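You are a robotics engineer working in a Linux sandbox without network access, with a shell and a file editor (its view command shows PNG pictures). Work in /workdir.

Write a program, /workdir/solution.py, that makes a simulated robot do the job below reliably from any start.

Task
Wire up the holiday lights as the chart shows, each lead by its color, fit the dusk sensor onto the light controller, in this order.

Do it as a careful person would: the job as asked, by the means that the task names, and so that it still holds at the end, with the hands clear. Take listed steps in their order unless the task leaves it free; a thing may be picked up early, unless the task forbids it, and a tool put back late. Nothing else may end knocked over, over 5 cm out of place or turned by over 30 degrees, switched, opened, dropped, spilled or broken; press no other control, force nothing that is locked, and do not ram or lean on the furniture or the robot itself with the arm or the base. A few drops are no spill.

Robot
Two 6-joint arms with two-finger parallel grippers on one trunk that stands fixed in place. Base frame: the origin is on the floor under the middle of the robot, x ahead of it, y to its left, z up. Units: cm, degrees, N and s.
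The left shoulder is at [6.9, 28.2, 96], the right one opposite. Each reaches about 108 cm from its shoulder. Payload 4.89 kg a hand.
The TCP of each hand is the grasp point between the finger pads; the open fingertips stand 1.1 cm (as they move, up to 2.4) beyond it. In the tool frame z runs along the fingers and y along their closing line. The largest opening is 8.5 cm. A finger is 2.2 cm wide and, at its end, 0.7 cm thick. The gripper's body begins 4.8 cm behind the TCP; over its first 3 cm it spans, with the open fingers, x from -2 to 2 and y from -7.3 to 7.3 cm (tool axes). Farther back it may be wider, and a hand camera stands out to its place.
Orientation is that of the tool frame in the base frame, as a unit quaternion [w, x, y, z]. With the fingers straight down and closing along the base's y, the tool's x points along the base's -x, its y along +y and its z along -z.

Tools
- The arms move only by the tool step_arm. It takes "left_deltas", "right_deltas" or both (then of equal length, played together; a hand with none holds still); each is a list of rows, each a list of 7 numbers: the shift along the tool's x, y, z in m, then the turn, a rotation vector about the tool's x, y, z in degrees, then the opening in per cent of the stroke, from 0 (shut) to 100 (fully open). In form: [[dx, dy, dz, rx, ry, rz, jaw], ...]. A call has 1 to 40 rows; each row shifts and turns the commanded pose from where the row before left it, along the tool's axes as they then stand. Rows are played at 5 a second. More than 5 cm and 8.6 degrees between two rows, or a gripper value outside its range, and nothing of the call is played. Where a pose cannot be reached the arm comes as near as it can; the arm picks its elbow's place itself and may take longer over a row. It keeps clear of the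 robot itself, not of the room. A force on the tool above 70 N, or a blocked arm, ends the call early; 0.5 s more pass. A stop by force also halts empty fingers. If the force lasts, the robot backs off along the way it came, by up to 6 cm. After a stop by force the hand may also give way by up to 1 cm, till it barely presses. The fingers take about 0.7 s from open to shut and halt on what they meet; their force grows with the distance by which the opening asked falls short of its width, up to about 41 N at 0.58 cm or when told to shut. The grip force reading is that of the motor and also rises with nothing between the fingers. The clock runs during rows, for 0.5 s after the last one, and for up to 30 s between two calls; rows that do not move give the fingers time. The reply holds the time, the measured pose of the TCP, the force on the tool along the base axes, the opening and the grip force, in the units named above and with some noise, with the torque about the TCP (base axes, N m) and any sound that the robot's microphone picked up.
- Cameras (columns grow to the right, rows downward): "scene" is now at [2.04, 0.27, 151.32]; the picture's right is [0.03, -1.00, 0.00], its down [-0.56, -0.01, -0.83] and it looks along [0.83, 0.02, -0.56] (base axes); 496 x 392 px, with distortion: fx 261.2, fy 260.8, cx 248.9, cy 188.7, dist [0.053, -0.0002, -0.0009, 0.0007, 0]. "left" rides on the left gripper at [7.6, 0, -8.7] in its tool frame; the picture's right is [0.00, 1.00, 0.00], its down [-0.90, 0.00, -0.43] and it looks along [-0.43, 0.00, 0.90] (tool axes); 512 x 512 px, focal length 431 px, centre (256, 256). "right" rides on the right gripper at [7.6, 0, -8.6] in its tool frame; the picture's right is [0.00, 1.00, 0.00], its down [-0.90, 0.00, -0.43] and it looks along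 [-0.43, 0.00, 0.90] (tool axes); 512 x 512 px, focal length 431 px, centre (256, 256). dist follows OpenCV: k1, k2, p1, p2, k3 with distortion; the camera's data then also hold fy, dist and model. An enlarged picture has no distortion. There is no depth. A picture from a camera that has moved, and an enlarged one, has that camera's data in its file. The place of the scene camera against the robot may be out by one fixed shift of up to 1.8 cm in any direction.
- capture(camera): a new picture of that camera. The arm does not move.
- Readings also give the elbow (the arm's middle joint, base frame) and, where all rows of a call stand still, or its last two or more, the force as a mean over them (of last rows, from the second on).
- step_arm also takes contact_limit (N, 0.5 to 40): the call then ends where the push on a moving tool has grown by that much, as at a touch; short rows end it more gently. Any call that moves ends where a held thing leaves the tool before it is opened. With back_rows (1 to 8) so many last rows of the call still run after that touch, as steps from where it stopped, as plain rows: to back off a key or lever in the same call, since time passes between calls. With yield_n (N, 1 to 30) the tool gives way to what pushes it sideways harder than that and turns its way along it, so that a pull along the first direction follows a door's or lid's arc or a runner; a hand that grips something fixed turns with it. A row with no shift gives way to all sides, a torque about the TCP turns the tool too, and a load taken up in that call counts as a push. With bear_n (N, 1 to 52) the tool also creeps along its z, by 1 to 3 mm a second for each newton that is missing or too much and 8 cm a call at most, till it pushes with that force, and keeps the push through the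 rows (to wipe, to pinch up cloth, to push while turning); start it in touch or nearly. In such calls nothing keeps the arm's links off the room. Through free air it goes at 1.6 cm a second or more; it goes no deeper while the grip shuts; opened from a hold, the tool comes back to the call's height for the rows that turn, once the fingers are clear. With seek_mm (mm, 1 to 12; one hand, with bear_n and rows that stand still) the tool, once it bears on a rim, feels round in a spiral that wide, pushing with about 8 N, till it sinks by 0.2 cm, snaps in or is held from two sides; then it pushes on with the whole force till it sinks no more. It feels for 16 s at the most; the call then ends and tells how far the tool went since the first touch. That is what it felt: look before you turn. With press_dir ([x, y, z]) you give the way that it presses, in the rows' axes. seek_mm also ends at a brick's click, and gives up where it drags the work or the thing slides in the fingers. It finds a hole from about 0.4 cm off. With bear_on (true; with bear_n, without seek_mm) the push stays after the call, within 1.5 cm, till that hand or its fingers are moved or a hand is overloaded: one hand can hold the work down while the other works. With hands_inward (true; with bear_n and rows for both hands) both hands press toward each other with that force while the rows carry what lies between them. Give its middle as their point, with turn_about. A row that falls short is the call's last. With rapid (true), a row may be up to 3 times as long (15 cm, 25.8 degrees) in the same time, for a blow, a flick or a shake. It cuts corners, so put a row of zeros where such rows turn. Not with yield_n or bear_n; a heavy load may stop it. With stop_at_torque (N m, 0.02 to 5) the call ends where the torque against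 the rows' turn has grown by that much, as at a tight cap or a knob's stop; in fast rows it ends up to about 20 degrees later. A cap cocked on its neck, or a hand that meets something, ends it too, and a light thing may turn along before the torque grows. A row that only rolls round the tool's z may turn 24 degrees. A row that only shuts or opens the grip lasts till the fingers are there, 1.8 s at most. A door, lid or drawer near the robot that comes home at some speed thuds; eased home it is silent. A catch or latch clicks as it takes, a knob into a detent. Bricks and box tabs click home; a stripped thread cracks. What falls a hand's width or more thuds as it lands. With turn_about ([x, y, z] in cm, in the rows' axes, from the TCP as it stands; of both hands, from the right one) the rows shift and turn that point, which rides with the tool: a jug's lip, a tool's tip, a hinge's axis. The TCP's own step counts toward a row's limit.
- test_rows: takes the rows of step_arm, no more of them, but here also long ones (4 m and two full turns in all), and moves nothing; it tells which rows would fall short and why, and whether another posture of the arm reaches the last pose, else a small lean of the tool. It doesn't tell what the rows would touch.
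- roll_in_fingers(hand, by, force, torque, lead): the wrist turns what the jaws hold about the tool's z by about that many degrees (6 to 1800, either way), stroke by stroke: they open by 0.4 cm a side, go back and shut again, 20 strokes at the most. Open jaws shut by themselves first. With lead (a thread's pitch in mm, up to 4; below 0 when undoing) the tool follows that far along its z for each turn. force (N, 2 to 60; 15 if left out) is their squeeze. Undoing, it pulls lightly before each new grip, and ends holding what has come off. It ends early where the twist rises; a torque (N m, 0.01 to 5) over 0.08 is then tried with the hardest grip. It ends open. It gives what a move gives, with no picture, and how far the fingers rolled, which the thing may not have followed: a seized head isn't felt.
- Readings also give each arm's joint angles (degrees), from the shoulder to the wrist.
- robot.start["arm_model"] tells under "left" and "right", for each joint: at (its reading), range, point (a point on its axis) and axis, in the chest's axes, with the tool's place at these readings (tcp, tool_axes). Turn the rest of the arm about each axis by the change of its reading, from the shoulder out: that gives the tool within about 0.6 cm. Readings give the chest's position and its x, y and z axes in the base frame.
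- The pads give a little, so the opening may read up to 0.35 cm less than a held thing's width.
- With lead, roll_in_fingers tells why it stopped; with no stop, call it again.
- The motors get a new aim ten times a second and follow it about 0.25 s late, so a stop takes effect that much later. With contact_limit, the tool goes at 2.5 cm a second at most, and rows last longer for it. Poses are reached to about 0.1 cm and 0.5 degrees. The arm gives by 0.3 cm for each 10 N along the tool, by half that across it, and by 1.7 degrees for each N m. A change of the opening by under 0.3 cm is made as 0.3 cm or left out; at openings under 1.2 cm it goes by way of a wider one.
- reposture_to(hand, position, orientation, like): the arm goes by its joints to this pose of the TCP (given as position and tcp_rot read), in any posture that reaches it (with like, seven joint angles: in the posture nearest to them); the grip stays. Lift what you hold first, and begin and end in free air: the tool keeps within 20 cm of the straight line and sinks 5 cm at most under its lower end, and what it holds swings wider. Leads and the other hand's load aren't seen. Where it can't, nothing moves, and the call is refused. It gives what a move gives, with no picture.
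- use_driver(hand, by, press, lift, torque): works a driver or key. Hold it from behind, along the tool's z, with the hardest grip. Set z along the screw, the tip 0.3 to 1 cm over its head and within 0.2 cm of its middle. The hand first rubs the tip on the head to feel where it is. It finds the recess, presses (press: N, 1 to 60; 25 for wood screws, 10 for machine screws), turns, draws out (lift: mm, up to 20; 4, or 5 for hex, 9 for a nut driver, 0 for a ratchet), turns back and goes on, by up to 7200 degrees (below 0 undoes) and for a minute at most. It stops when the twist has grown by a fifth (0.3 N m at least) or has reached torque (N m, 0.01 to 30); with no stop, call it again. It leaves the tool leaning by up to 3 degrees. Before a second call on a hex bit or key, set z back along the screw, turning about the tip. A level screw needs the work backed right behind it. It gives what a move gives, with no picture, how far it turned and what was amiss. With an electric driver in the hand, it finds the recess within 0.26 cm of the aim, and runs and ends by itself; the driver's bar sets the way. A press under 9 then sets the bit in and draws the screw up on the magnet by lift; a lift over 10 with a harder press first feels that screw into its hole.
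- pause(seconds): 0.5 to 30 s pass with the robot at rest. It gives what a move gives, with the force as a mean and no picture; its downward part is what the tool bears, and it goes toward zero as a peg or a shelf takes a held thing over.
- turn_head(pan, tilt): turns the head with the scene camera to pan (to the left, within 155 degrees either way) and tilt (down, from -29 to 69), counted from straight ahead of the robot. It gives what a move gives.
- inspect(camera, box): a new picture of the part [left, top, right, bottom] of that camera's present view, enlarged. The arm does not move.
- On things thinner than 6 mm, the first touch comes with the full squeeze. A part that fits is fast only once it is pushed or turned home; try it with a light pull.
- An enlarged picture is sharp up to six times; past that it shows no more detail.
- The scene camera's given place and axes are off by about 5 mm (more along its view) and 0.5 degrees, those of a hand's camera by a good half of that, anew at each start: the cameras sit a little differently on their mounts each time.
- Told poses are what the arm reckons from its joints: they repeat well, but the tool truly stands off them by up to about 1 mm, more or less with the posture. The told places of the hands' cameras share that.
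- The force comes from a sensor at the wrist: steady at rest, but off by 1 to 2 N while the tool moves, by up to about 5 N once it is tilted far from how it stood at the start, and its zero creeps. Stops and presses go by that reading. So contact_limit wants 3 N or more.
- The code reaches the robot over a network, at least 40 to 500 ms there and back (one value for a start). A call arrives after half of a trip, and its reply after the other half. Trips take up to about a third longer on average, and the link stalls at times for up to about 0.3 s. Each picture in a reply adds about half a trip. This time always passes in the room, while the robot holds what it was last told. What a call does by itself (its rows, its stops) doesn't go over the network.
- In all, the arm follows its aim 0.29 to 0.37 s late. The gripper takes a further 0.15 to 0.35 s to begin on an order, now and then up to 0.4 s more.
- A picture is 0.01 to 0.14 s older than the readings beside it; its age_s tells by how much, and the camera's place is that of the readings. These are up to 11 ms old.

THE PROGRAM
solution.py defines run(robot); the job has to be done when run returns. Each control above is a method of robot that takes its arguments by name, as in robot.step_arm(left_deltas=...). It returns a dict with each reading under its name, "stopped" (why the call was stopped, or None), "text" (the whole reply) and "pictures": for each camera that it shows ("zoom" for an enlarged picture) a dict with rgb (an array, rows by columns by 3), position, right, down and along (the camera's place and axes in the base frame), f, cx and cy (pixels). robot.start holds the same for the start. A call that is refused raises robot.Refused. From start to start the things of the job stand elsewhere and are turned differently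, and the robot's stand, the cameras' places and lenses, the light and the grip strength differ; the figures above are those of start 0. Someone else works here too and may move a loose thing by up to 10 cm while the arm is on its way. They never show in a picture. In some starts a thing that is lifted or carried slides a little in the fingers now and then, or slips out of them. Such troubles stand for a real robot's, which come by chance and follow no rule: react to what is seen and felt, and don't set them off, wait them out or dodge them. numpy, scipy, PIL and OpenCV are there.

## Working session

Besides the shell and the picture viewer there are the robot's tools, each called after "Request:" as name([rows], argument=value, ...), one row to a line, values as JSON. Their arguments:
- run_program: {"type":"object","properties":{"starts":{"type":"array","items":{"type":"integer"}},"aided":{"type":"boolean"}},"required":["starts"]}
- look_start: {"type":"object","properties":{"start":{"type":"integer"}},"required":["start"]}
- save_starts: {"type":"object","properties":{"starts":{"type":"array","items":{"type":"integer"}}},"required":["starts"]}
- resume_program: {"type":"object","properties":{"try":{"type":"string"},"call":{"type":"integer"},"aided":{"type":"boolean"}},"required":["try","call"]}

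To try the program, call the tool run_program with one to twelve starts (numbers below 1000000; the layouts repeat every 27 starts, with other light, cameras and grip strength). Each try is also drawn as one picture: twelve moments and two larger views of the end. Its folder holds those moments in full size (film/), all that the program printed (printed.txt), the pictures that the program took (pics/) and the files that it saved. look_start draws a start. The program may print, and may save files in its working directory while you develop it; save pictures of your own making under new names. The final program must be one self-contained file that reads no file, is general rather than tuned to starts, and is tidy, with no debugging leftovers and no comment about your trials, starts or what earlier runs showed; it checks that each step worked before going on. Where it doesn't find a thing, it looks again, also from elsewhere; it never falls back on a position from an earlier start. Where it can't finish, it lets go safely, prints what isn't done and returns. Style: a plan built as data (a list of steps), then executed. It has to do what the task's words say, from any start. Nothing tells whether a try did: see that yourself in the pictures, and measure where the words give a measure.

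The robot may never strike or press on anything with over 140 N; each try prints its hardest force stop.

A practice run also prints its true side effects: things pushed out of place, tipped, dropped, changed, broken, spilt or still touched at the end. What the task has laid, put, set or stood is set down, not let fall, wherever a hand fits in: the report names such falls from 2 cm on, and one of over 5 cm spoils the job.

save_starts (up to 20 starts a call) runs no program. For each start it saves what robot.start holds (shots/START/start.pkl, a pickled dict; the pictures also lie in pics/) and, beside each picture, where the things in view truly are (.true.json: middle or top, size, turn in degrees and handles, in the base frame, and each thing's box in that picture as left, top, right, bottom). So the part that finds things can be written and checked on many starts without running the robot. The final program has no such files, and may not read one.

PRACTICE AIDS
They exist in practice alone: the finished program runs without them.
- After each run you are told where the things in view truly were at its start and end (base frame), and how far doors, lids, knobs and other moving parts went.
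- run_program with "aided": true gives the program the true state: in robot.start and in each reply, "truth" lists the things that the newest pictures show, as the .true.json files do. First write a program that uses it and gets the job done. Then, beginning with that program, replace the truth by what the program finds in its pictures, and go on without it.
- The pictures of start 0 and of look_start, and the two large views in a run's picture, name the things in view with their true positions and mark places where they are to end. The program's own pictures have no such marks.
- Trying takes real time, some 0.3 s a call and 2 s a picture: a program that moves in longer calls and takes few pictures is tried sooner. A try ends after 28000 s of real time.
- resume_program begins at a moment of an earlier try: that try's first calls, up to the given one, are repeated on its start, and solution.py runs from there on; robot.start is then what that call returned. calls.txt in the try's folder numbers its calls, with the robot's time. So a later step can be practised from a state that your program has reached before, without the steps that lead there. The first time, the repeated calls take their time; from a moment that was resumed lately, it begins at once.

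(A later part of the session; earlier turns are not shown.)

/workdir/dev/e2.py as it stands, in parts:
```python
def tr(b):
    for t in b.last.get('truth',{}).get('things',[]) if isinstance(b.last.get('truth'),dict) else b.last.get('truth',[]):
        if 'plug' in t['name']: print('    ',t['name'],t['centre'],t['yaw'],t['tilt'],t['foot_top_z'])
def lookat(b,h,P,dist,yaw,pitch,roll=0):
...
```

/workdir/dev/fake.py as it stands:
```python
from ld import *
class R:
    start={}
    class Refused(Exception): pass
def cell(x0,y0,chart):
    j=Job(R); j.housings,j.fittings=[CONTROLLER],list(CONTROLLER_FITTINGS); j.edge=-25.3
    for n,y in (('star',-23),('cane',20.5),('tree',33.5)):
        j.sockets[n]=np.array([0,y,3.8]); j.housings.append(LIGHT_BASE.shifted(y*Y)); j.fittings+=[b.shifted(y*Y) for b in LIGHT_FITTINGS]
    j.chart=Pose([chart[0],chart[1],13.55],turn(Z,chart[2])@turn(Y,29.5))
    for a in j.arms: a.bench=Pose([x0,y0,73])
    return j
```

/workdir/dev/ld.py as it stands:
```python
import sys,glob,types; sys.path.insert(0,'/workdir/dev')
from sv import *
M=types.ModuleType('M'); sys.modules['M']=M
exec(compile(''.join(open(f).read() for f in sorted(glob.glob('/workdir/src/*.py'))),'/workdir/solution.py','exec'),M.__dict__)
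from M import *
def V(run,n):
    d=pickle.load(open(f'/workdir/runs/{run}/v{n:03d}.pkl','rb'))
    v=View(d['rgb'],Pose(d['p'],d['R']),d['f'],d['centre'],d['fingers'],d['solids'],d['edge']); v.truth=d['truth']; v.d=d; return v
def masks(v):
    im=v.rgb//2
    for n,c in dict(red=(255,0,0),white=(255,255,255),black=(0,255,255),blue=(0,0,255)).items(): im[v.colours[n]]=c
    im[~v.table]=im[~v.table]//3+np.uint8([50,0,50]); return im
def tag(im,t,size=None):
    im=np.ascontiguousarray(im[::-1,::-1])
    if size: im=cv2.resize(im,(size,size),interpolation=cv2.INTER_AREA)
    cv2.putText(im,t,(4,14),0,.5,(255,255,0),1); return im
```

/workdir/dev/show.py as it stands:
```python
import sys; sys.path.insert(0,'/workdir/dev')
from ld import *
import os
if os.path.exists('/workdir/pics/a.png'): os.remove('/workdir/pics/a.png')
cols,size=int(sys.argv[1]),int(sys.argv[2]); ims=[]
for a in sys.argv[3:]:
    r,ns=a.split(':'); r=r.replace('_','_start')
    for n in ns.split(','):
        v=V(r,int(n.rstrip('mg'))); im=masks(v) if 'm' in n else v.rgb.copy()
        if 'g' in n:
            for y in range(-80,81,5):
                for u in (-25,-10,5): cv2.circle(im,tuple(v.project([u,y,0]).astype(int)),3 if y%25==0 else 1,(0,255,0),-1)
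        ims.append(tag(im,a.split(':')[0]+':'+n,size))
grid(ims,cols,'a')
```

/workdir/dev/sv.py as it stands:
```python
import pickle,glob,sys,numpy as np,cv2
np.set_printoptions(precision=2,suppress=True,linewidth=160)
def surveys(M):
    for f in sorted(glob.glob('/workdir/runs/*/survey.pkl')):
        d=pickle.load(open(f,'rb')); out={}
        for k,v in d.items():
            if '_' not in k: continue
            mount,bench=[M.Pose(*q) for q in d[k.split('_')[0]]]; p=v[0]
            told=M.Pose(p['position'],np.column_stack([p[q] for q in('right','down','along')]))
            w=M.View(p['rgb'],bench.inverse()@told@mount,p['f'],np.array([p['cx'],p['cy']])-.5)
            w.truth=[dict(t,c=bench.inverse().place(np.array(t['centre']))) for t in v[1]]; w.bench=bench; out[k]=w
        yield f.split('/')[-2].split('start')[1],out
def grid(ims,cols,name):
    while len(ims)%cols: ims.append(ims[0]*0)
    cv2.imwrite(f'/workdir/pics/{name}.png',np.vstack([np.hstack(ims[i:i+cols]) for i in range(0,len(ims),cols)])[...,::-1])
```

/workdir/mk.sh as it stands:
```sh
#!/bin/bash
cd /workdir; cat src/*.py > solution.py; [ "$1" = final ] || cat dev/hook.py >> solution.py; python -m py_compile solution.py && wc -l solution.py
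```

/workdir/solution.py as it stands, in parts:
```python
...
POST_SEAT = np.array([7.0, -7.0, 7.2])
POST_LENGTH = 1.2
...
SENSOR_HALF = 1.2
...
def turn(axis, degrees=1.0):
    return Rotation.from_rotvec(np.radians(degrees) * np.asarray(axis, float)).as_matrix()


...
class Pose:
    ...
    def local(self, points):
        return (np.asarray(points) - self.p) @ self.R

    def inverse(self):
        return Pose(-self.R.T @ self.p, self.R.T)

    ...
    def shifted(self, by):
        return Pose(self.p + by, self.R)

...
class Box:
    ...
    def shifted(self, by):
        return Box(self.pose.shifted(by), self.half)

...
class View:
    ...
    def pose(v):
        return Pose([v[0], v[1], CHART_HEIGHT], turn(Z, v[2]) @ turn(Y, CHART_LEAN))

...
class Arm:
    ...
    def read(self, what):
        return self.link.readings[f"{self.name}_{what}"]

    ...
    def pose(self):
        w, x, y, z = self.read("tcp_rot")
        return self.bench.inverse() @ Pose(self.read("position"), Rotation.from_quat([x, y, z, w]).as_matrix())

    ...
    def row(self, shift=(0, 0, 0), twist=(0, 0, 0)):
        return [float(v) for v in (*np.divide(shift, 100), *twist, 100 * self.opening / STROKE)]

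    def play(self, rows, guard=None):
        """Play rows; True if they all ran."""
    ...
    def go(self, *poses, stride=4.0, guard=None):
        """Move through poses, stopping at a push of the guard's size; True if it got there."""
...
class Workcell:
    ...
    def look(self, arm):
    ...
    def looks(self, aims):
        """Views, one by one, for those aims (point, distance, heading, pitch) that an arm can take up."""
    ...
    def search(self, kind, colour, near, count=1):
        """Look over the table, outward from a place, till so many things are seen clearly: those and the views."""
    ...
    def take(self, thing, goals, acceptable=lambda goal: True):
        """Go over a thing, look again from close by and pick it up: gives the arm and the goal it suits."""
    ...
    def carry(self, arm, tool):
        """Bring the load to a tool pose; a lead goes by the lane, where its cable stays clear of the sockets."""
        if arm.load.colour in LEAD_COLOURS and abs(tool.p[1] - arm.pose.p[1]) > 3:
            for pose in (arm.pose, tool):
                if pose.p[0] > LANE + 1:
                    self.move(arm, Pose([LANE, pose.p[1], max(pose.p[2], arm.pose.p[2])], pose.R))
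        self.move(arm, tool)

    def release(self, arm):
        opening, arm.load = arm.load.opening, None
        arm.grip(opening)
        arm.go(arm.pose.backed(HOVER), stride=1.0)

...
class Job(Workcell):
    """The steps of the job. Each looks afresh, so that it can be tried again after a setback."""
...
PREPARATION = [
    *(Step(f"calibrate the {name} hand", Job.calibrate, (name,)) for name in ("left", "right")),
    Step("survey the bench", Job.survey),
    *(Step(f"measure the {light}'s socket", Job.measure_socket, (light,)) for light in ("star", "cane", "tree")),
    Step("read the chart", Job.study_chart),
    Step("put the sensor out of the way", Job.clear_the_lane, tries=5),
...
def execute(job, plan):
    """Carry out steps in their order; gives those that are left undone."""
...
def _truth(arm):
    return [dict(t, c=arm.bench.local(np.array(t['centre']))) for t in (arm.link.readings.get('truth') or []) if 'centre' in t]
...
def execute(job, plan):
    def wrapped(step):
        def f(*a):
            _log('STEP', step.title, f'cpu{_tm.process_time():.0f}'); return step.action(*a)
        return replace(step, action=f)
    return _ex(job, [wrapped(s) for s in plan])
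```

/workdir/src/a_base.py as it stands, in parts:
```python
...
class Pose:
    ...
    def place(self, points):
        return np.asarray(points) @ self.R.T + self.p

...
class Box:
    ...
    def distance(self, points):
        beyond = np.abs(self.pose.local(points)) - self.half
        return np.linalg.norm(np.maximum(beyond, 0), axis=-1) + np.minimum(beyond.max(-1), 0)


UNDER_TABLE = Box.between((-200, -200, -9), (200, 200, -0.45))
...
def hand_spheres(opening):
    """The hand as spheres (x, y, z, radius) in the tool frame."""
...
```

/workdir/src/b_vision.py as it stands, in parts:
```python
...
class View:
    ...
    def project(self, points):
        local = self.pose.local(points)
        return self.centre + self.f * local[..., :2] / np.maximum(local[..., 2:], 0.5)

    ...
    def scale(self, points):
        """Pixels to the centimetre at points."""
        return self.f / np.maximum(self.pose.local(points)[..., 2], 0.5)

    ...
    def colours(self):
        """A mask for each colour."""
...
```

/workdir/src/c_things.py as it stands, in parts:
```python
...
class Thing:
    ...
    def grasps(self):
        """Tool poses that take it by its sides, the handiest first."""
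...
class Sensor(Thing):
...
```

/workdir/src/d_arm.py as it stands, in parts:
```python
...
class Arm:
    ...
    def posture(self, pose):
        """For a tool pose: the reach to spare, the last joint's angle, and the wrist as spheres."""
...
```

View /workdir/runs/012_start6/film.png

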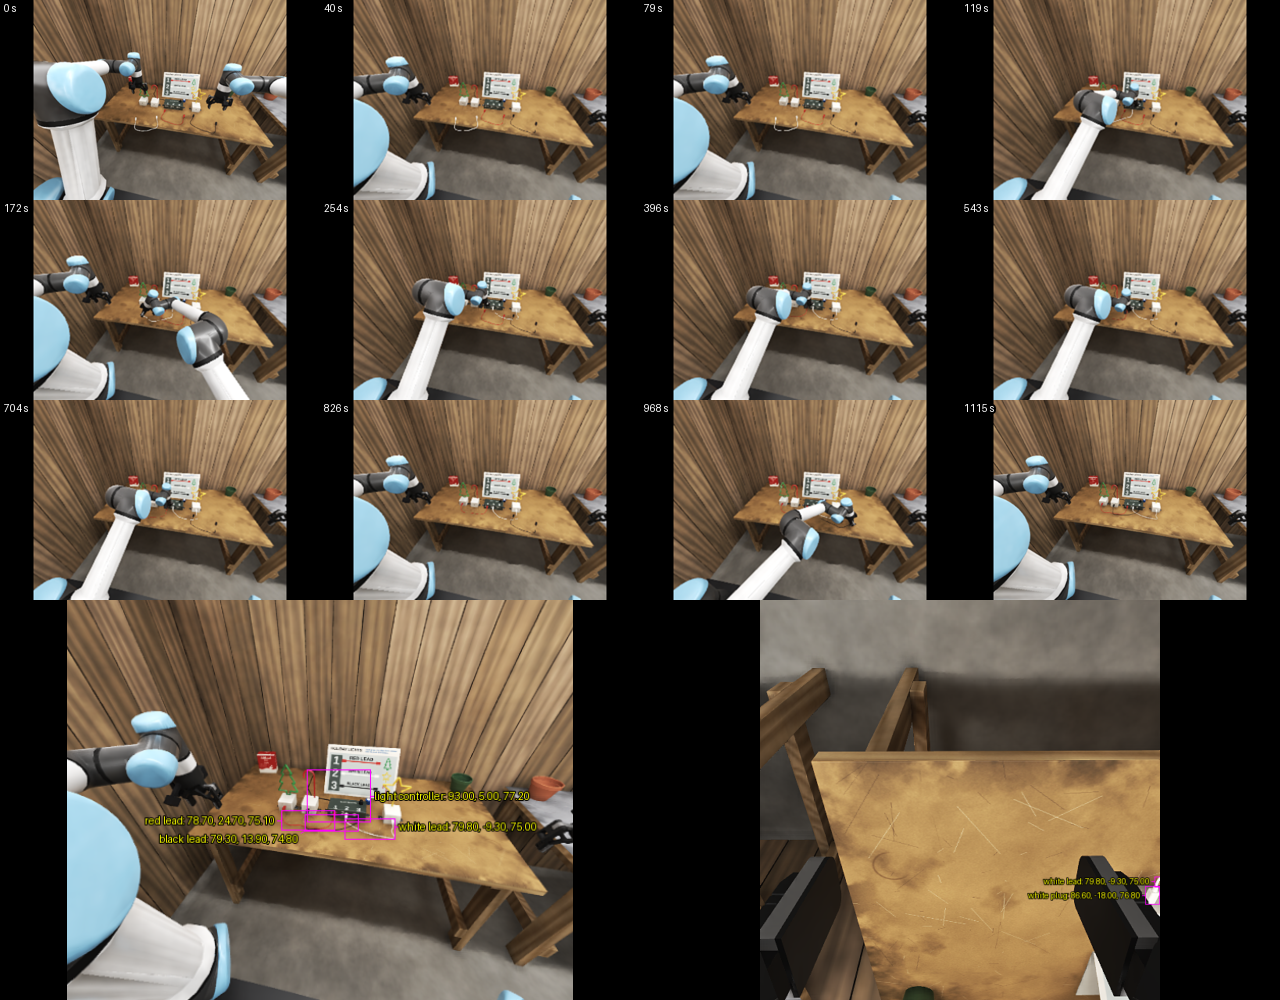

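```bash
cd /workdir && python dev/show.py 2 512 012_6:61,62 && cat > /tmp/t5.py <<'E'
import sys; sys.path.insert(0,'/workdir/dev')
from fake import *
import pickle
j=cell(88,5,(28.5,-5.3,-2)); t=Sensor('blue',Pose([16.35,-11.4,1.2]))
names=['ctrl','starb','caneb','treeb','cflange','post','sfl','sorn','sstem','cfl','corn','cstem','tfl','torn','tstem','chart','table']
W=list(itertools.product(range(-180,180,10),range(-70,71,4))); t.approaches=lambda:W
res=[]
for w,g in zip(W,t.grasps()):
    for a in j.arms:
        sp,roll,wr=a.posture(g)
        if sp>-0.7 and abs(roll)<178:
            h=hand_spheres(4.2); S=np.vstack([np.column_stack([g.place(h[:,:3]),h[:,3]]),wr])
            D=np.array([b.distance(S[:,:3])-S[:,3] for b in j.solids+[UNDER_TABLE]])
            res.append((D.min(),a.name,w,round(sp,1),round(roll),{names[k]:(round(float(D[k].min()),1),int(D[k].argmin())) for k in range(len(D)) if D[k].min()<0.3}))
res.sort(key=lambda r:-r[0])
for r in res[:14]: print(r)
print(len(h)); 
s=pickle.load(open('shots/6/start.pkl','rb')); print(s['arm_model']['right'])
E
python /tmp/t5.py
```

```text
(np.float64(0.06558771825186027), 'right', (-180, -38), np.float64(-0.3), 168, {'ctrl': (0.1, 59)})
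(np.float64(-0.3016844362395843), 'right', (-180, -42), np.float64(0.4), 169, {'ctrl': (-0.3, 36), 'post': (0.3, 40)})
(np.float64(-0.5499999999999996), 'right', (0, 38), np.float64(-0.3), -12, {'ctrl': (-0.5, 63)})
(np.float64(-0.5499999999999996), 'right', (0, 42), np.float64(0.4), -11, {'ctrl': (-0.5, 63), 'post': (0.3, 41)})
(np.float64(-0.844516618803641), 'right', (-180, -46), np.float64(1.0), 169, {'ctrl': (-0.8, 36), 'post': (-0.2, 40)})
(np.float64(-0.844516618803641), 'right', (0, 46), np.float64(1.0), -11, {'ctrl': (-0.8, 37), 'post': (-0.2, 41)})
(np.float64(-1.0455602348791007), 'right', (-170, -42), np.float64(1.2), 178, {'ctrl': (-0.4, 24), 'post': (0.3, 28), 'sorn': (-1.0, 52)})
(np.float64(-1.0455602348791007), 'right', (10, 42), np.float64(1.2), -2, {'ctrl': (-0.4, 27), 'post': (0.3, 31), 'sorn': (-1.0, 52)})
(np.float64(-1.1090186807126878), 'right', (-170, -34), np.float64(-0.4), 178, {'sorn': (-1.1, 54)})
(np.float64(-1.1090186807126883), 'right', (10, 34), np.float64(-0.4), -2, {'sorn': (-1.1, 54)})
(np.float64(-1.1120365549418563), 'right', (-170, -46), np.float64(1.8), 178, {'ctrl': (-0.8, 36), 'post': (-0.1, 28), 'sorn': (-1.1, 52)})
(np.float64(-1.1120365549418567), 'right', (10, 46), np.float64(1.8), -2, {'ctrl': (-0.8, 37), 'post': (-0.1, 31), 'sorn': (-1.1, 52)})
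(np.float64(-1.1138652194739391), 'right', (-170, -38), np.float64(0.5), 178, {'ctrl': (0.1, 24), 'sorn': (-1.1, 53)})
(np.float64(-1.1138652194739391), 'right', (10, 38), np.float64(0.5), -2, {'ctrl': (0.1, 27), 'sorn': (-1.1, 53)})
65
{'at': [3.38, 16.14, 0.0, 91.67, 107.81, 90.01, 3.37], 'range': [[-170.0, 170.0], [-95.0, 112.0], [0.0, 0.0], [2.0, 164.0], [-66.0, 273.0], [-170.0, 170.0], [-175.0, 175.0]], 'point': [[6.0, -42.0, 0.0], [5.19, -28.22, 0.0], [5.19, -28.22, 0.0], [17.76, -40.6, 40.82], [55.01, -38.4, 28.83], [54.26, -25.73, 28.83], [64.25, -25.14, 18.83]], 'axis': [[0.0, 0.0, 1.0], [-0.059, 0.9983, 0.0], [0.0, 0.0, 0.0], [-0.059, 0.9983, 0.0], [0.059, -0.9983, 0.0], [-0.9983, -0.059, 0.0], [0.0, -0.0002, -1.0]], 'slides': [False, False, False, False, False, False, False], 'tcp': [64.25, -25.14, 4.63], 'tool_axes': [[-1.0, -0.0001, 0.0], [-0.0001, 1.0, -0.0002], [0.0, -0.0002, -1.0]]}
```

View /workdir/pics/a.png

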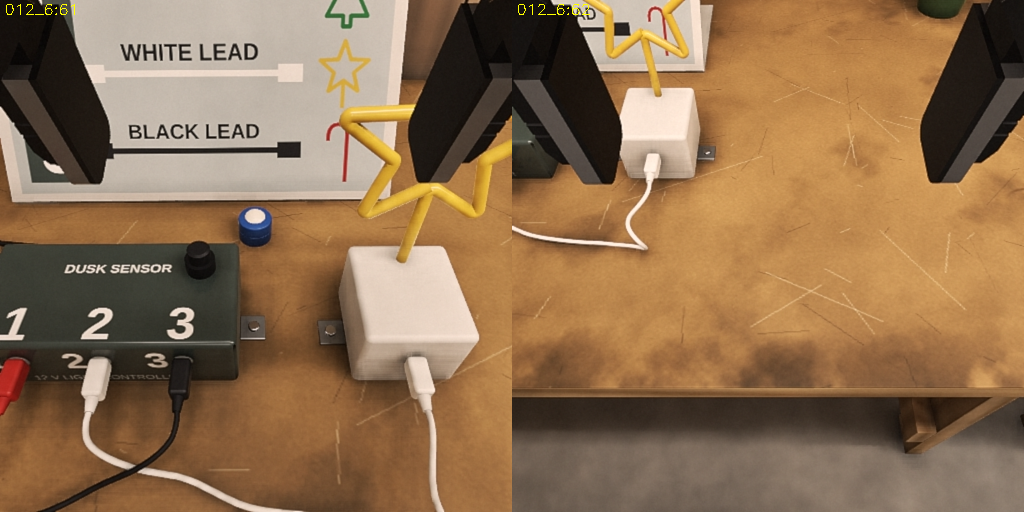

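```bash
cd /workdir && cat dev/pushes.py; for s in 0 1; do awk '/STEP fit the dusk/{f=1} f' runs/012_start$s/log.txt | grep -A75 -m1 ' push ' | cut -c1-130 | awk 'NR<3||NR%2==1'; echo; done
```

```text
import re,sys,numpy as np
for d in sys.argv[1:]:
    L=open(d+'/log.txt').read().split('\n'); i=0
    while i<len(L):
        if ' push ' in L[i]:
            print(d[-8:],L[i],L[i+2][14:] if 'INHAND' in L[i+2] else ''); ax=2 if '-7.' in L[i] else 0; rows=[]; i+=1
            while i<len(L) and 'STEP' not in L[i] and 'SETBACK' not in L[i] and not('look' in L[i] and rows):
                m=re.match(r'.*\. . \d+ \[(.*?)\] hd.*F \[(.*?)\] w (\S+) ?(\w*)',L[i]); i+=1
                if m: rows.append((np.fromstring(m[1],sep=' '),np.fromstring(m[2],sep=' '),m[4]))
            f=np.array([abs(r[1][ax]) for r in rows])
            print('    ',' '.join(f"{r[0].tolist()}F{np.round(r[1]).astype(int).tolist()}{r[2]}".replace(' ','') for k,r in enumerate(rows) if r[2] or 0<k<len(f)-1 and f[k]>15 and f[k]>=f[k-1] and f[k]>f[k+1]))
        i+=1

[1105]  push [ 7.  -7.   8.4]
[1105]   look 60 right
[1105]    INHAND dusk sensor err [-0.25 -0.05  0.12] tilt0 yaw76.0
[1109]     . r 4 [ 6.58 -6.98 11.68] hd-1 tilt15 F [0.3 1.3 1.5] w 3.36  
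[1111]     . r 2 [ 6.61 -6.97 11.04] hd-1 tilt15 F [1.3 1.8 4.3] w 3.36  
[1114]     . r 2 [ 6.78 -6.95 10.2 ] hd-1 tilt15 F [5.9 2.2 3.9] w 3.36  
[1116]     . r 2 [ 6.81 -6.97 10.06] hd-1 tilt16 F [ 5.6  1.9 13.4] w 3.36  
[1118]     . r 2 [ 6.81 -6.97 10.04] hd-1 tilt16 F [ 3.9  1.1 19.6] w 3.36  
[1121]     . r 2 [ 6.8  -6.96 10.  ] hd-1 tilt16 F [ 4.9  1.7 14.7] w 3.36  
[1124]     . r 2 [ 6.8  -6.95 10.05] hd-1 tilt15 F [6.8 2.  7.6] w 3.36  
[1126]     . r 2 [ 6.79 -6.95 10.14] hd-1 tilt15 F [7.3 2.5 3.5] w 3.36  
[1128]     . r 2 [ 6.79 -6.95 10.15] hd-1 tilt15 F [7.5 2.7 2.2] w 3.36  
[1131]     . r 2 [ 6.79 -6.95 10.15] hd-1 tilt15 F [7.8 2.9 2.5] w 3.36  
[1133]     . r 2 [ 6.79 -6.95 10.16] hd-1 tilt15 F [8.1 2.6 0.3] w 3.36  
[1136]     . r 2 [ 6.79 -6.94 10.21] hd-1 tilt15 F [7.9 2.8 0. ] w 3.36  
[1138]     . r 2 [ 6.79 -6.95 10.29] hd-1 tilt15 F [4.4 2.3 0.4] w 3.36  
[1141]     . r 2 [ 6.79 -6.94 10.38] hd-1 tilt15 F [4.4 2.6 0.2] w 3.36  
[1144]     . r 2 [ 6.76 -6.93 10.46] hd-1 tilt15 F [4.3 2.2 0.5] w 3.36  
[1146]     . r 3 [ 6.23 -6.91 12.1 ] hd-1 tilt15 F [0.7 1.5 1.1] w 3.36  
[1149]     . r 2 [ 6.23 -7.   11.34] hd-2 tilt15 F [0.8 1.9 1.2] w 3.36  
[1152]     . r 2 [ 6.21 -7.01 11.  ] hd-2 tilt15 F [-1.3  0.5  8.3] w 3.36  
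[1154]     . r 2 [ 6.19 -7.01 10.98] hd-2 tilt15 F [-3.8 -0.4 18.2] w 3.36  
[1157]     . r 2 [ 6.08 -6.96 10.64] hd-2 tilt15 F [-7.5  1.3 18.1] w 3.36  
[1159]     . r 2 [ 6.16 -6.94 10.34] hd-2 tilt15 F [-6.4  1.8 18.4] w 3.36  
[1162]     . r 2 [ 6.16 -6.94 10.33] hd-2 tilt15 F [-6.6  1.7 20.2] w 3.36  
[1164]     . r 2 [ 6.17 -6.94 10.33] hd-2 tilt15 F [-5.9  1.8 15.1] w 3.36  
[1167]     . r 2 [ 6.28 -6.93 10.3 ] hd-2 tilt15 F [0.3 3.7 5. ] w 3.36  
[1169]     . r 2 [ 6.29 -6.93 10.3 ] hd-2 tilt15 F [0.3 4.1 4.3] w 3.36  
[1172]     . r 2 [ 6.29 -6.94 10.31] hd-2 tilt15 F [0.9 4.3 2.9] w 3.36  
[1174]     . r 2 [ 6.27 -7.02 10.44] hd-2 tilt15 F [-0.2  2.6  2.1] w 3.36  
[1176]     . r 2 [ 6.27 -7.02 10.44] hd-2 tilt15 F [0.1 2.9 2.1] w 3.36  
[1179]     . r 2 [ 6.28 -7.05 10.63] hd-2 tilt15 F [0.5 1.3 1.7] w 3.36  
[1182]     . r 2 [ 6.28 -7.04 10.72] hd-2 tilt15 F [0.1 1.2 1.7] w 3.36  
[1184]     . r 2 [ 6.27 -7.06 10.87] hd-2 tilt15 F [0.3 1.5 1.1] w 3.36  
[1187]     . r 3 [ 6.96 -6.95 12.13] hd-2 tilt15 F [0.7 1.9 1.1] w 3.36  
[1190]     . r 2 [ 6.95 -7.04 11.4 ] hd-2 tilt15 F [0.6 1.7 3.2] w 3.36  
[1193]     . r 2 [ 6.94 -7.04 11.4 ] hd-2 tilt15 F [-1.7  0.8 14.9] w 3.36  
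[1195]     . r 2 [ 6.93 -7.03 11.4 ] hd-2 tilt15 F [-2.6  0.4 19.6] w 3.36  
[1198]     . r 2 [ 6.93 -7.03 11.39] hd-2 tilt15 F [-1.5  0.9 15.3] w 3.36  
```

```bash
cd /workdir && cat > dev/x1.py <<'E'

def run(robot):
    job = Job(robot)
    execute(job, PREPARATION[:3] + PREPARATION[6:7])
    for v in job.looks([(POST_SEAT, 16, 0, 50), (POST_SEAT, 16, 0, -15)]): pass
    seats = [Pose(POST_SEAT + SENSOR_HALF * Z, turn(Z, spin)) for spin in sorted(range(-165, 181, 15), key=abs)]
    sensors, _ = job.search(Sensor, "blue", POST_SEAT - 25 * Y)
    arm, seat = job.take(sensors[0], seats)
    job.carry(arm, seat.shifted((POST_LENGTH + 2) * Z) @ arm.load.pose.inverse())
    job.look(arm)
    q = [q for q in _truth(arm) if 'sensor' in q['name']][0]
    print({k: v for k, v in q.items()})
    arm.load.pose.p = arm.pose.local(q['c'] - 0.2 * Z)
    tool = seat @ arm.load.pose.inverse()
    arm.go(tool.shifted(1.8 * Z)); arm.tare = arm.force
    def rep(t):
        print(t, (arm.pose.p - tool.p).round(2), (arm.force - arm.tare).round(1), np.round(arm.read('moment'), 2), job.link.heard); job.link.heard = ''
    for k in range(40):
        arm.play([arm.row(-0.15 * Z @ arm.pose.R), arm.row()]); 
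        if k > 3: rep('push')
        if (arm.force - arm.tare)[2] > 54: break
    job.look(arm); print([(q['c'], q['tilt'], q['foot_top_z']) for q in _truth(arm) if 'sensor' in q['name']])
    for k in range(20):
        arm.play([arm.row(0.15 * Z @ arm.pose.R), arm.row()]); 
        if (arm.force - arm.tare)[2] < 8: rep('pull')
        if (arm.force - arm.tare)[2] < -3.5 or (arm.pose.p - tool.p)[2] > 0.4: break
    arm.go(tool)
    job.release(arm)
    for v in job.looks([(POST_SEAT, 18, 0, 50), (POST_SEAT, 22, 0, 15)]): print([(q['c'], q['tilt'], q['foot_top_z']) for q in _truth(arm) if 'sensor' in q['name']])
E
./mk.sh && cat dev/x1.py >> solution.py
```

```text
1280 solution.py
```

Request:
run_program(starts=[2,9], aided=true)

```text
start 2: the program ran to its end; ended at 163 s after 117 calls; force stops 0; side effects: none; picture: runs/014_start2/film.png
truly, at the start (base frame, cm): red lead middle [66.8, -3.1, 73.3]; red plug middle [76.3, 7.0, 73.7], turned -90.0 degrees; red plug middle [76.4, -13.0, 73.7], turned -90.0 degrees; white lead middle [58.8, 20.1, 73.0]; white plug middle [63.2, 33.1, 73.7], turned -65.0 degrees; white plug middle [71.6, 15.0, 73.7], turned -65.0 degrees; black lead middle [65.3, -25.8, 73.3]; black plug middle [77.3, -19.0, 73.7], turned -107.0 degrees; black plug middle [71.6, -38.2, 73.7], turned -107.0 degrees; light controller middle [88.0, 0.0, 77.2], turned -90.0 degrees; dusk sensor middle [91.0, -34.5, 74.4], turned 161.0 degrees
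truly, at the end (base frame, cm): red lead middle [66.8, -3.1, 73.3]; red plug middle [76.3, 7.0, 73.7], turned -90.0 degrees; red plug middle [76.4, -13.0, 73.7], turned -90.0 degrees; white lead middle [58.8, 20.1, 73.0]; white plug middle [63.2, 33.1, 73.7], turned -65.0 degrees; white plug middle [71.6, 15.0, 73.7], turned -65.0 degrees; black lead middle [65.3, -25.8, 73.3]; black plug middle [77.3, -19.0, 73.7], turned -107.0 degrees; light controller middle [88.0, 0.0, 77.2], turned -90.0 degrees; dusk sensor middle [89.6, -7.2, 82.1], turned 164.0 degrees; wiring chart middle [113.3, -12.0, 86.3], turned -105.0 degrees
sh [0.07 0.02 0.76] [-0.5  0.1 -0.9] [0.1  0.06 0.03] 
push [0.08 0.03 0.63] [-0.1  0.  -0.5] [0.04 0.09 0.02] 
push [0.07 0.04 0.45] [-0.4  0.  -0.3] [0.02 0.06 0.03] 
push [0.07 0.04 0.33] [-0.1  0.2 -0.8] [0.03 0.13 0.02] 
push [0.05 0.05 0.24] [-0.3  0.2 -0.3] [0.03 0.09 0.03] 
push [0.06 0.04 0.11] [-0.7 -0.4  1.9] [ 0.1  -0.01  0.04] 
push [0.06 0.04 0.1 ] [-0.6 -0.2  3.3] [0.07 0.02 0.03] 
push [0.05 0.02 0.1 ] [-1.3  0.8  6.2] [0.12 0.   0.03] 
push [0.06 0.04 0.1 ] [-1.6 -0.4  8. ] [0.07 0.05 0.03] 
push [0.06 0.03 0.09] [-1.9  0.8  9.6] [0.11 0.04 0.04] 
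push [0.07 0.05 0.09] [-3.1 -1.  12.9] [0.11 0.06 0.04] 
push [0.07 0.05 0.09] [-2.8  0.4 14.3] [0.11 0.11 0.04] 
push [0.07 0.04 0.08] [-3.9  0.4 17.7] [0.08 0.06 0.03] 
push [0.07 0.04 0.08] [-3.9  0.4 19.1] [0.08 0.1  0.03] 
push [0.05 0.04 0.08] [-1.4  0.6 22.5] [0.05 0.11 0.03] 
push [0.06 0.04 0.07] [-4.4  0.3 24.1] [0.05 0.12 0.03] 
push [0.05 0.04 0.06] [-2.2  0.5 25.4] [0.02 0.05 0.02] 
push [ 0.01  0.05 -0.07] [-5.3  0.3 27.1] [0.   0.1  0.06] snap
push [ 0.04  0.09 -0.13] [-4.6  0.5 28.3] [-0.06  0.18  0.06] 
push [ 0.04  0.07 -0.23] [-5.   0.4 29.6] [-0.06  0.16  0.06] 
push [ 0.05  0.09 -0.27] [-5.1  0.1 30.4] [-0.03  0.18  0.08] 
push [ 0.05  0.09 -0.28] [-2.9  0.4 32.2] [-0.09  0.18  0.04] 
push [ 0.05  0.09 -0.28] [-3.5  0.  34.2] [-0.05  0.18  0.05] 
push [ 0.05  0.09 -0.28] [-4.4 -0.1 36.9] [-0.05  0.19  0.05] 
push [ 0.05  0.09 -0.29] [-5.1 -0.7 38.5] [-0.01  0.19  0.06] 
push [ 0.1   0.07 -0.98] [-2.4  0.8 30.5] [-0.06  0.05  0.04] 
push [ 0.1   0.07 -0.98] [-4.5  0.3 32.5] [-0.07  0.06  0.04] 
push [ 0.1   0.08 -0.99] [-4.8  0.2 34. ] [-0.11  0.07  0.04] 
push [ 0.1   0.08 -0.99] [-5.5 -0.4 37. ] [-0.05  0.11  0.04] 
push [ 0.1   0.08 -0.99] [-5.8 -0.7 38.4] [-0.02  0.13  0.02] 
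push [ 0.11  0.08 -1.02] [-6.7 -0.9 41.3] [-0.01  0.1   0.02] 
push [ 0.14  0.12 -1.44] [-4.   0.3 37.4] [-0.12  0.13  0.  ] 
push [ 0.14  0.12 -1.44] [-1.8  2.2 40.1] [-0.09  0.17  0.  ] 
push [ 0.14  0.12 -1.44] [-2.1  2.2 41.6] [-0.12  0.18  0.01] 
[(array([ 7.02, -6.96,  8.59]), 0, [80.2, 83.0])]
pull [ 0.15  0.12 -1.44] [2.3 2.6 5.7] [-0.01 -0.19  0.05] 
pull [ 0.15  0.12 -1.44] [2.6 2.6 3.9] [ 0.02 -0.22  0.05] 
pull [ 0.14  0.12 -1.44] [3.9 3.2 0.5] [-0.02 -0.18  0.05] 
pull [ 0.14  0.12 -1.44] [ 4.4  3.2 -0.8] [ 0.01 -0.18  0.07] 
pull [ 0.14  0.12 -1.44] [ 5.5  3.8 -4.2] [-0.02 -0.18  0.06] 
[(array([ 6.62, -7.16,  9.09]), 22, [79.9, 84.3])]
[(array([ 6.62, -7.16,  9.09]), 22, [79.9, 84.3])]

start 9: the program ran to its end; ended at 201 s after 117 calls; force stops 0; side effects: none; picture: runs/014_start9/film.png
truly, at the start (base frame, cm): red lead middle [66.4, 9.0, 73.3]; red plug middle [78.4, 15.8, 73.7], turned -107.0 degrees; red plug middle [72.6, -3.3, 73.7], turned -107.0 degrees; white lead middle [64.3, 18.8, 73.4]; white plug middle [72.6, 29.9, 73.7], turned -83.0 degrees; white plug middle [75.1, 10.0, 73.7], turned -84.0 degrees; black lead middle [66.2, -24.3, 73.3]; black plug middle [73.0, -12.3, 73.7], turned -76.0 degrees; black plug middle [77.9, -31.7, 73.7], turned -76.0 degrees; light controller middle [88.0, 5.0, 77.2], turned -90.0 degrees; dusk sensor middle [93.9, -28.6, 74.4], turned -171.0 degrees
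truly, at the end (base frame, cm): red lead middle [66.4, 9.0, 73.3]; red plug middle [78.4, 15.8, 73.7], turned -107.0 degrees; red plug middle [72.6, -3.3, 73.7], turned -107.0 degrees; white lead middle [64.3, 18.8, 73.4]; white plug middle [72.6, 29.9, 73.7], turned -83.0 degrees; white plug middle [75.1, 10.0, 73.7], turned -84.0 degrees; black lead middle [66.2, -24.3, 73.3]; black plug middle [73.0, -12.3, 73.7], turned -76.0 degrees; light controller middle [88.0, 5.0, 77.2], turned -90.0 degrees; dusk sensor middle [90.0, -2.0, 81.6], turned -159.0 degrees; wiring chart middle [108.2, 7.5, 86.3], turned -95.0 degrees
 -0.5  0.9] [-0.01  0.06  0.04] 
push [-0.03  0.04  0.92] [-0.5 -0.7  1.9] [0.04 0.1  0.03] 
push [-0.02  0.04  0.89] [-1.1 -0.5  4.2] [0.   0.11 0.02] 
push [-0.03  0.04  0.53] [-2.7 -0.1  0.2] [-0.03  0.21  0.03] 
push [-0.02  0.06  0.44] [-0.1 -0.3  0.2] [-0.04  0.15  0.05] 
push [-0.05  0.03  0.23] [-0.6 -1.4  0.6] [0.03 0.14 0.05] 
push [-0.02  0.02  0.15] [-3.1 -1.1  1.8] [-0.02  0.13  0.02] 
push [-0.03  0.01  0.14] [-1.7 -1.1  3.9] [0.04 0.11 0.03] 
push [-0.03  0.01  0.14] [-1.6 -1.   5.3] [0.04 0.17 0.03] 
push [-0.03  0.01  0.13] [-2.2 -1.1  8.4] [0.03 0.2  0.03] 
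push [-0.03  0.01  0.13] [-2.7 -1.4 10.2] [0.05 0.2  0.04] 
push [-0.04  0.01  0.12] [-3.5 -1.3 13.3] [-0.01  0.23  0.02] 
push [-0.04  0.01  0.12] [-3.4 -1.7 14.7] [0.04 0.29 0.05] 
push [-0.04  0.01  0.12] [-3.8 -2.  16.3] [0.06 0.29 0.05] 
push [-0.04  0.01  0.12] [-4.9 -2.3 19.7] [0.05 0.28 0.04] 
push [-0.04  0.02  0.11] [-5.4 -2.  21.2] [-0.01  0.25  0.03] 
push [-0.05  0.02  0.1 ] [-6.1 -2.4 24.1] [-0.01  0.26  0.04] 
push [-0.06 -0.    0.01] [-9.3 -3.  24.1] [0.01 0.34 0.  ] snap
push [-0.06 -0.    0.01] [-10.   -3.   26.4] [ 0.01  0.36 -0.01] 
push [-0.06  0.01  0.01] [-10.6  -3.1  29.4] [ 0.    0.4  -0.02] 
push [-0.06  0.01  0.  ] [-11.   -3.4  30.9] [-0.01  0.37 -0.01] 
push [-0.06  0.03 -0.11] [-11.1  -3.2  32.6] [ 0.01  0.38 -0.01] 
push [-0.06  0.04 -0.16] [-8.8 -2.9 32.6] [ 0.    0.3  -0.02] 
push [-0.05  0.03 -0.22] [-8.4 -0.7 34.2] [ 0.    0.3  -0.03] 
push [-0.04  0.03 -0.32] [-8.4 -0.7 35.6] [ 0.02  0.36 -0.02] 
push [-0.04  0.03 -0.33] [-9.7 -1.4 39. ] [ 0.03  0.44 -0.01] 
push [-0.04  0.03 -0.35] [-9.6 -1.5 39.8] [ 0.06  0.44 -0.01] 
push [-0.04  0.04 -0.35] [-10.2  -1.3  41.5] [ 0.02  0.42 -0.03] 
push [-0.04  0.04 -0.36] [-11.   -1.5  45. ] [-0.01  0.39 -0.03] 
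push [ 0.01  0.11 -0.94] [-6.5  0.6 36.6] [ 0.1   0.38 -0.02] 
push [ 0.01  0.11 -0.95] [-8.4  1.2 38.6] [ 0.05  0.32 -0.02] 
push [ 0.01  0.11 -0.95] [-9.   0.9 41.9] [ 0.05  0.34 -0.03] 
push [ 0.01  0.11 -0.96] [-10.1   0.5  43.2] [ 0.07  0.25 -0.04] 
push [ 0.01  0.12 -0.96] [-10.8   0.3  46.3] [ 0.03  0.31 -0.03] 
push [ 0.01  0.12 -0.97] [-11.7   0.3  47.9] [ 0.02  0.3  -0.04] 
[(array([ 7.  , -6.94,  8.57]), 0, [80.2, 83.0])]
pull [ 0.   0.1 -1. ] [-1.2  1.3  7. ] [0.08 0.16 0.03] 
pull [ 0.   0.1 -1. ] [-0.6  1.4  3.6] [ 0.11  0.09 -0.01] 
pull [ 0.   0.1 -1. ] [-0.5  2.3  2.6] [ 0.08  0.   -0.03] 
[(array([ 7.  , -6.94,  8.57]), 0, [80.2, 83.0])]
[(array([ 7.  , -6.94,  8.57]), 0, [80.2, 83.0])]
```

```bash
cd /workdir && grep -h -B2 -E 'pop' runs/012_start*/log.txt runs/014_start2/log.txt | cut -c1-110 | head -50; echo; grep -h -B3 -A1 -E 'snap' runs/012_start6/log.txt | cut -c1-110 | head -40; grep -ho 'w [0-9.]* [a-z].*' runs/012*/log.txt | cut -d' ' -f3 | sort | uniq -c
```

```text
[298]     . r 2 [ -2.04 -22.97   5.78] hd0 tilt15 F [0.2 1.6 0.7] w 1.4  
[300]     . r 2 [ -2.04 -22.97   5.78] hd0 tilt15 F [-0.2  1.4  0.1] w 1.4  
[302]     . r 5 [ -3.66 -23.01   5.71] hd0 tilt15 F [0.  1.6 0.4] w 1.4 pop 
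--
[660]     . l 2 [-2.28 33.56  5.87] hd0 tilt15 F [ 5.  -3.1 -7.1] w 1.4  
[662]     . l 2 [-2.28 33.56  5.88] hd0 tilt15 F [ 2.2 -3.1 -6.2] w 1.4  
[664]     . l 5 [-3.87 33.56  6.43] hd0 tilt15 F [ 1.2 -0.9  1. ] w 1.4 pop 
--
[402]     . l 2 [-2.26  5.99  5.8 ] hd-0 tilt15 F [ 3.9 -3.2 -2.9] w 1.39  
[403]     . l 2 [-2.26  6.    5.8 ] hd-0 tilt15 F [ 3.8 -3.1 -2.9] w 1.39  
[405]     . l 5 [-3.75  5.99  5.95] hd-0 tilt15 F [ 0.3 -0.5  0. ] w 1.39 pop 
--
[150]     . r 2 [ 7.1  -6.96  8.54] hd19 tilt15 F [ 5.   3.1 -0.3] w 3.31  
[151]     . r 2 [ 7.1  -6.96  8.54] hd19 tilt15 F [ 6.1  3.7 -3.7] w 3.31  
[152]     . r 2 [ 6.83 -7.22 10.26] hd19 tilt15 F [ 0.4  0.3 -0.3] w 3.31 pop 

[116]     . l 2 [-3.03 -0.08  5.9 ] hd-0 tilt15 F [-2.3 -1.5  0.9] w 1.39  
[117]     . l 2 [-2.86 -0.    5.82] hd-0 tilt15 F [-6.  -1.4  0.4] w 1.39  
[118]     . l 2 [-2.55 -0.01  5.85] hd-0 tilt14 F [-12.8   1.7   2.3] w 1.39  
[119]     . l 2 [-2.35 -0.01  5.84] hd-0 tilt14 F [-13.8   1.5   3. ] w 1.39 snap 
[121]     . l 2 [-2.22 -0.03  5.83] hd-0 tilt14 F [-15.    0.3   1.2] w 1.39  
--
[212]     . r 2 [ -2.91 -23.04   5.79] hd0 tilt24 F [ 2.6  0.8 -2.4] w 1.39  
[213]     . r 2 [ -2.9  -23.03   5.81] hd0 tilt23 F [-9.2 -1.7  0.6] w 1.39  
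[214]     . r 2 [ -2.69 -23.01   5.83] hd0 tilt23 F [-15.5  -2.1   0.8] w 1.39  
[215]     . r 2 [ -2.49 -23.01   5.83] hd0 tilt23 F [-23.4  -3.2   2.2] w 1.39 snap 
[217]     . r 2 [ -2.47 -23.01   5.83] hd0 tilt22 F [-34.9  -3.4   4.2] w 1.39  
--
[353]     . l 2 [-2.71  6.    5.82] hd-0 tilt15 F [ 2.2 -2.7 -1.8] w 1.39  
[354]     . l 2 [-2.69  6.    5.86] hd-0 tilt14 F [-9.6 -1.5  0.1] w 1.39  
[355]     . l 2 [-2.63  5.96  5.9 ] hd-0 tilt14 F [-22.    1.4   4.6] w 1.39  
[357]     . l 2 [-2.23  5.96  5.87] hd-0 tilt14 F [-23.3   1.4   3.2] w 1.39 snap 
[358]     . l 2 [-2.21  5.96  5.88] hd-0 tilt13 F [-36.8   4.3   4.9] w 1.39  
--
[721]     . l 2 [-2.76  6.08  5.81] hd-1 tilt15 F [ 2.2 -7.2 -0.6] w 1.39  
[723]     . l 2 [-2.75  6.07  5.83] hd-0 tilt15 F [-8.3 -5.3  1. ] w 1.39  
[724]     . l 2 [-2.66  6.07  5.83] hd-1 tilt14 F [-21.4  -4.2   4.9] w 1.39  
[725]     . l 2 [-2.28  6.02  5.84] hd-0 tilt14 F [-20.3  -5.    5.1] w 1.39 snap 
[726]     . l 2 [-2.26  6.    5.86] hd-0 tilt14 F [-35.1  -3.4   6.8] w 1.39  
--
[791]     . l 2 [-3.03 33.54  5.88] hd0 tilt15 F [-0.9 -0.  -0.3] w 1.39  
[793]     . l 2 [-2.83 33.47  5.89] hd0 tilt15 F [-7.8 -1.4  1.9] w 1.39  
[794]     . l 2 [-2.53 33.5   5.9 ] hd0 tilt14 F [-12.3  -2.9   2.6] w 1.39  
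[795]     . l 2 [-2.29 33.51  5.9 ] hd0 tilt14 F [-11.8  -2.3   2.6] w 1.39 snap 
[796]     . l 2 [-2.22 33.5   5.91] hd0 tilt14 F [-18.6  -3.    4. ] w 1.39  
--
[920]     . r 2 [-2.92 -5.99  5.79] hd0 tilt15 F [ 0.4  0.2 -1.4] w 1.39  
[921]     . r 2 [-2.68 -6.02  5.76] hd0 tilt15 F [-5.1 -0.9 -1.8] w 1.39  
[922]     . r 2 [-2.39 -6.01  5.77] hd0 tilt14 F [-9.3 -2.  -1.4] w 1.39  
[924]     . r 2 [-2.12 -6.    5.76] hd0 tilt15 F [-10.7  -2.4   0.2] w 1.39 snap 
[925]     . r 2 [-2.12 -5.99  5.77] hd0 tilt14 F [-19.8  -4.1   0.1] w 1.39  
--
[1012]     . l 2 [-3.02 20.49  5.72] hd0 tilt24 F [ 3.1 -0.8  0.2] w 1.39  
[1014]     . l 2 [-3.   20.5   5.76] hd0 tilt24 F [-8.8 -1.4  2.6] w 1.39  
[1015]     . l 2 [-2.76 20.49  5.77] hd0 tilt23 F [-16.5   0.5   3.4] w 1.39  
[1016]     . l 2 [-2.54 20.48  5.77] hd0 tilt23 F [-23.5  -0.8   5.1] w 1.39 snap 
      3 pop
     20 snap
```

```bash
cd /workdir && cat > dev/sens.py <<'E'
from ld import *
import os
def sensor_views(pat='01[24]_*'):
    for d in sorted(glob.glob('/workdir/runs/'+pat)):
        r=d.split('/')[-1]
        for f in sorted(glob.glob(d+'/v*.pkl')):
            v=V(r,int(f[-7:-4]))
            if v.d['load'] or not v.solids: continue
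            for t in v.truth:
                if 'sensor' in t['name']:
                    px=v.project(t['c']); s=v.scale(t['c'])
                    if (px>2*s).all() and (px<512-2*s).all() and v.colours['blue'].sum()>4*s*s: yield r[2:].replace('_start','_')+':'+f[-6:-4],v,t
def crop(v,c,im,half=2.6,size=200):
    px=v.project(c); s=v.scale(c); k=size/(2*half*s)
    A=np.array([[k,0,size/2-k*px[0]],[0,k,size/2-k*px[1]]]); return cv2.warpAffine(im,A,(size,size)),A
if __name__=='__main__':
    L=sorted(sensor_views(),key=lambda x:-x[1].scale(x[2]['c'])); ims=[]
    print(len(L))
    for n,v,t in L[:12]:
        for im in (v.rgb,masks(v)):
            c,A=crop(v,t['c'],im)
            if t['tilt']<5 and im is v.rgb:
                for part,col in ((Sensor.body,(0,255,0)),(Sensor.dome,(255,0,0))):
                    q=v.project(part+t['c']-(0,0,.17))@A[:,:2].T+A[:,2]; cv2.polylines(c,[cv2.convexHull(q.astype(np.int32))],True,col,1)
            ims.append(tag(c,n))
    grid(ims,6,'a')
E
cd dev && python sens.py
```

```text
80
```

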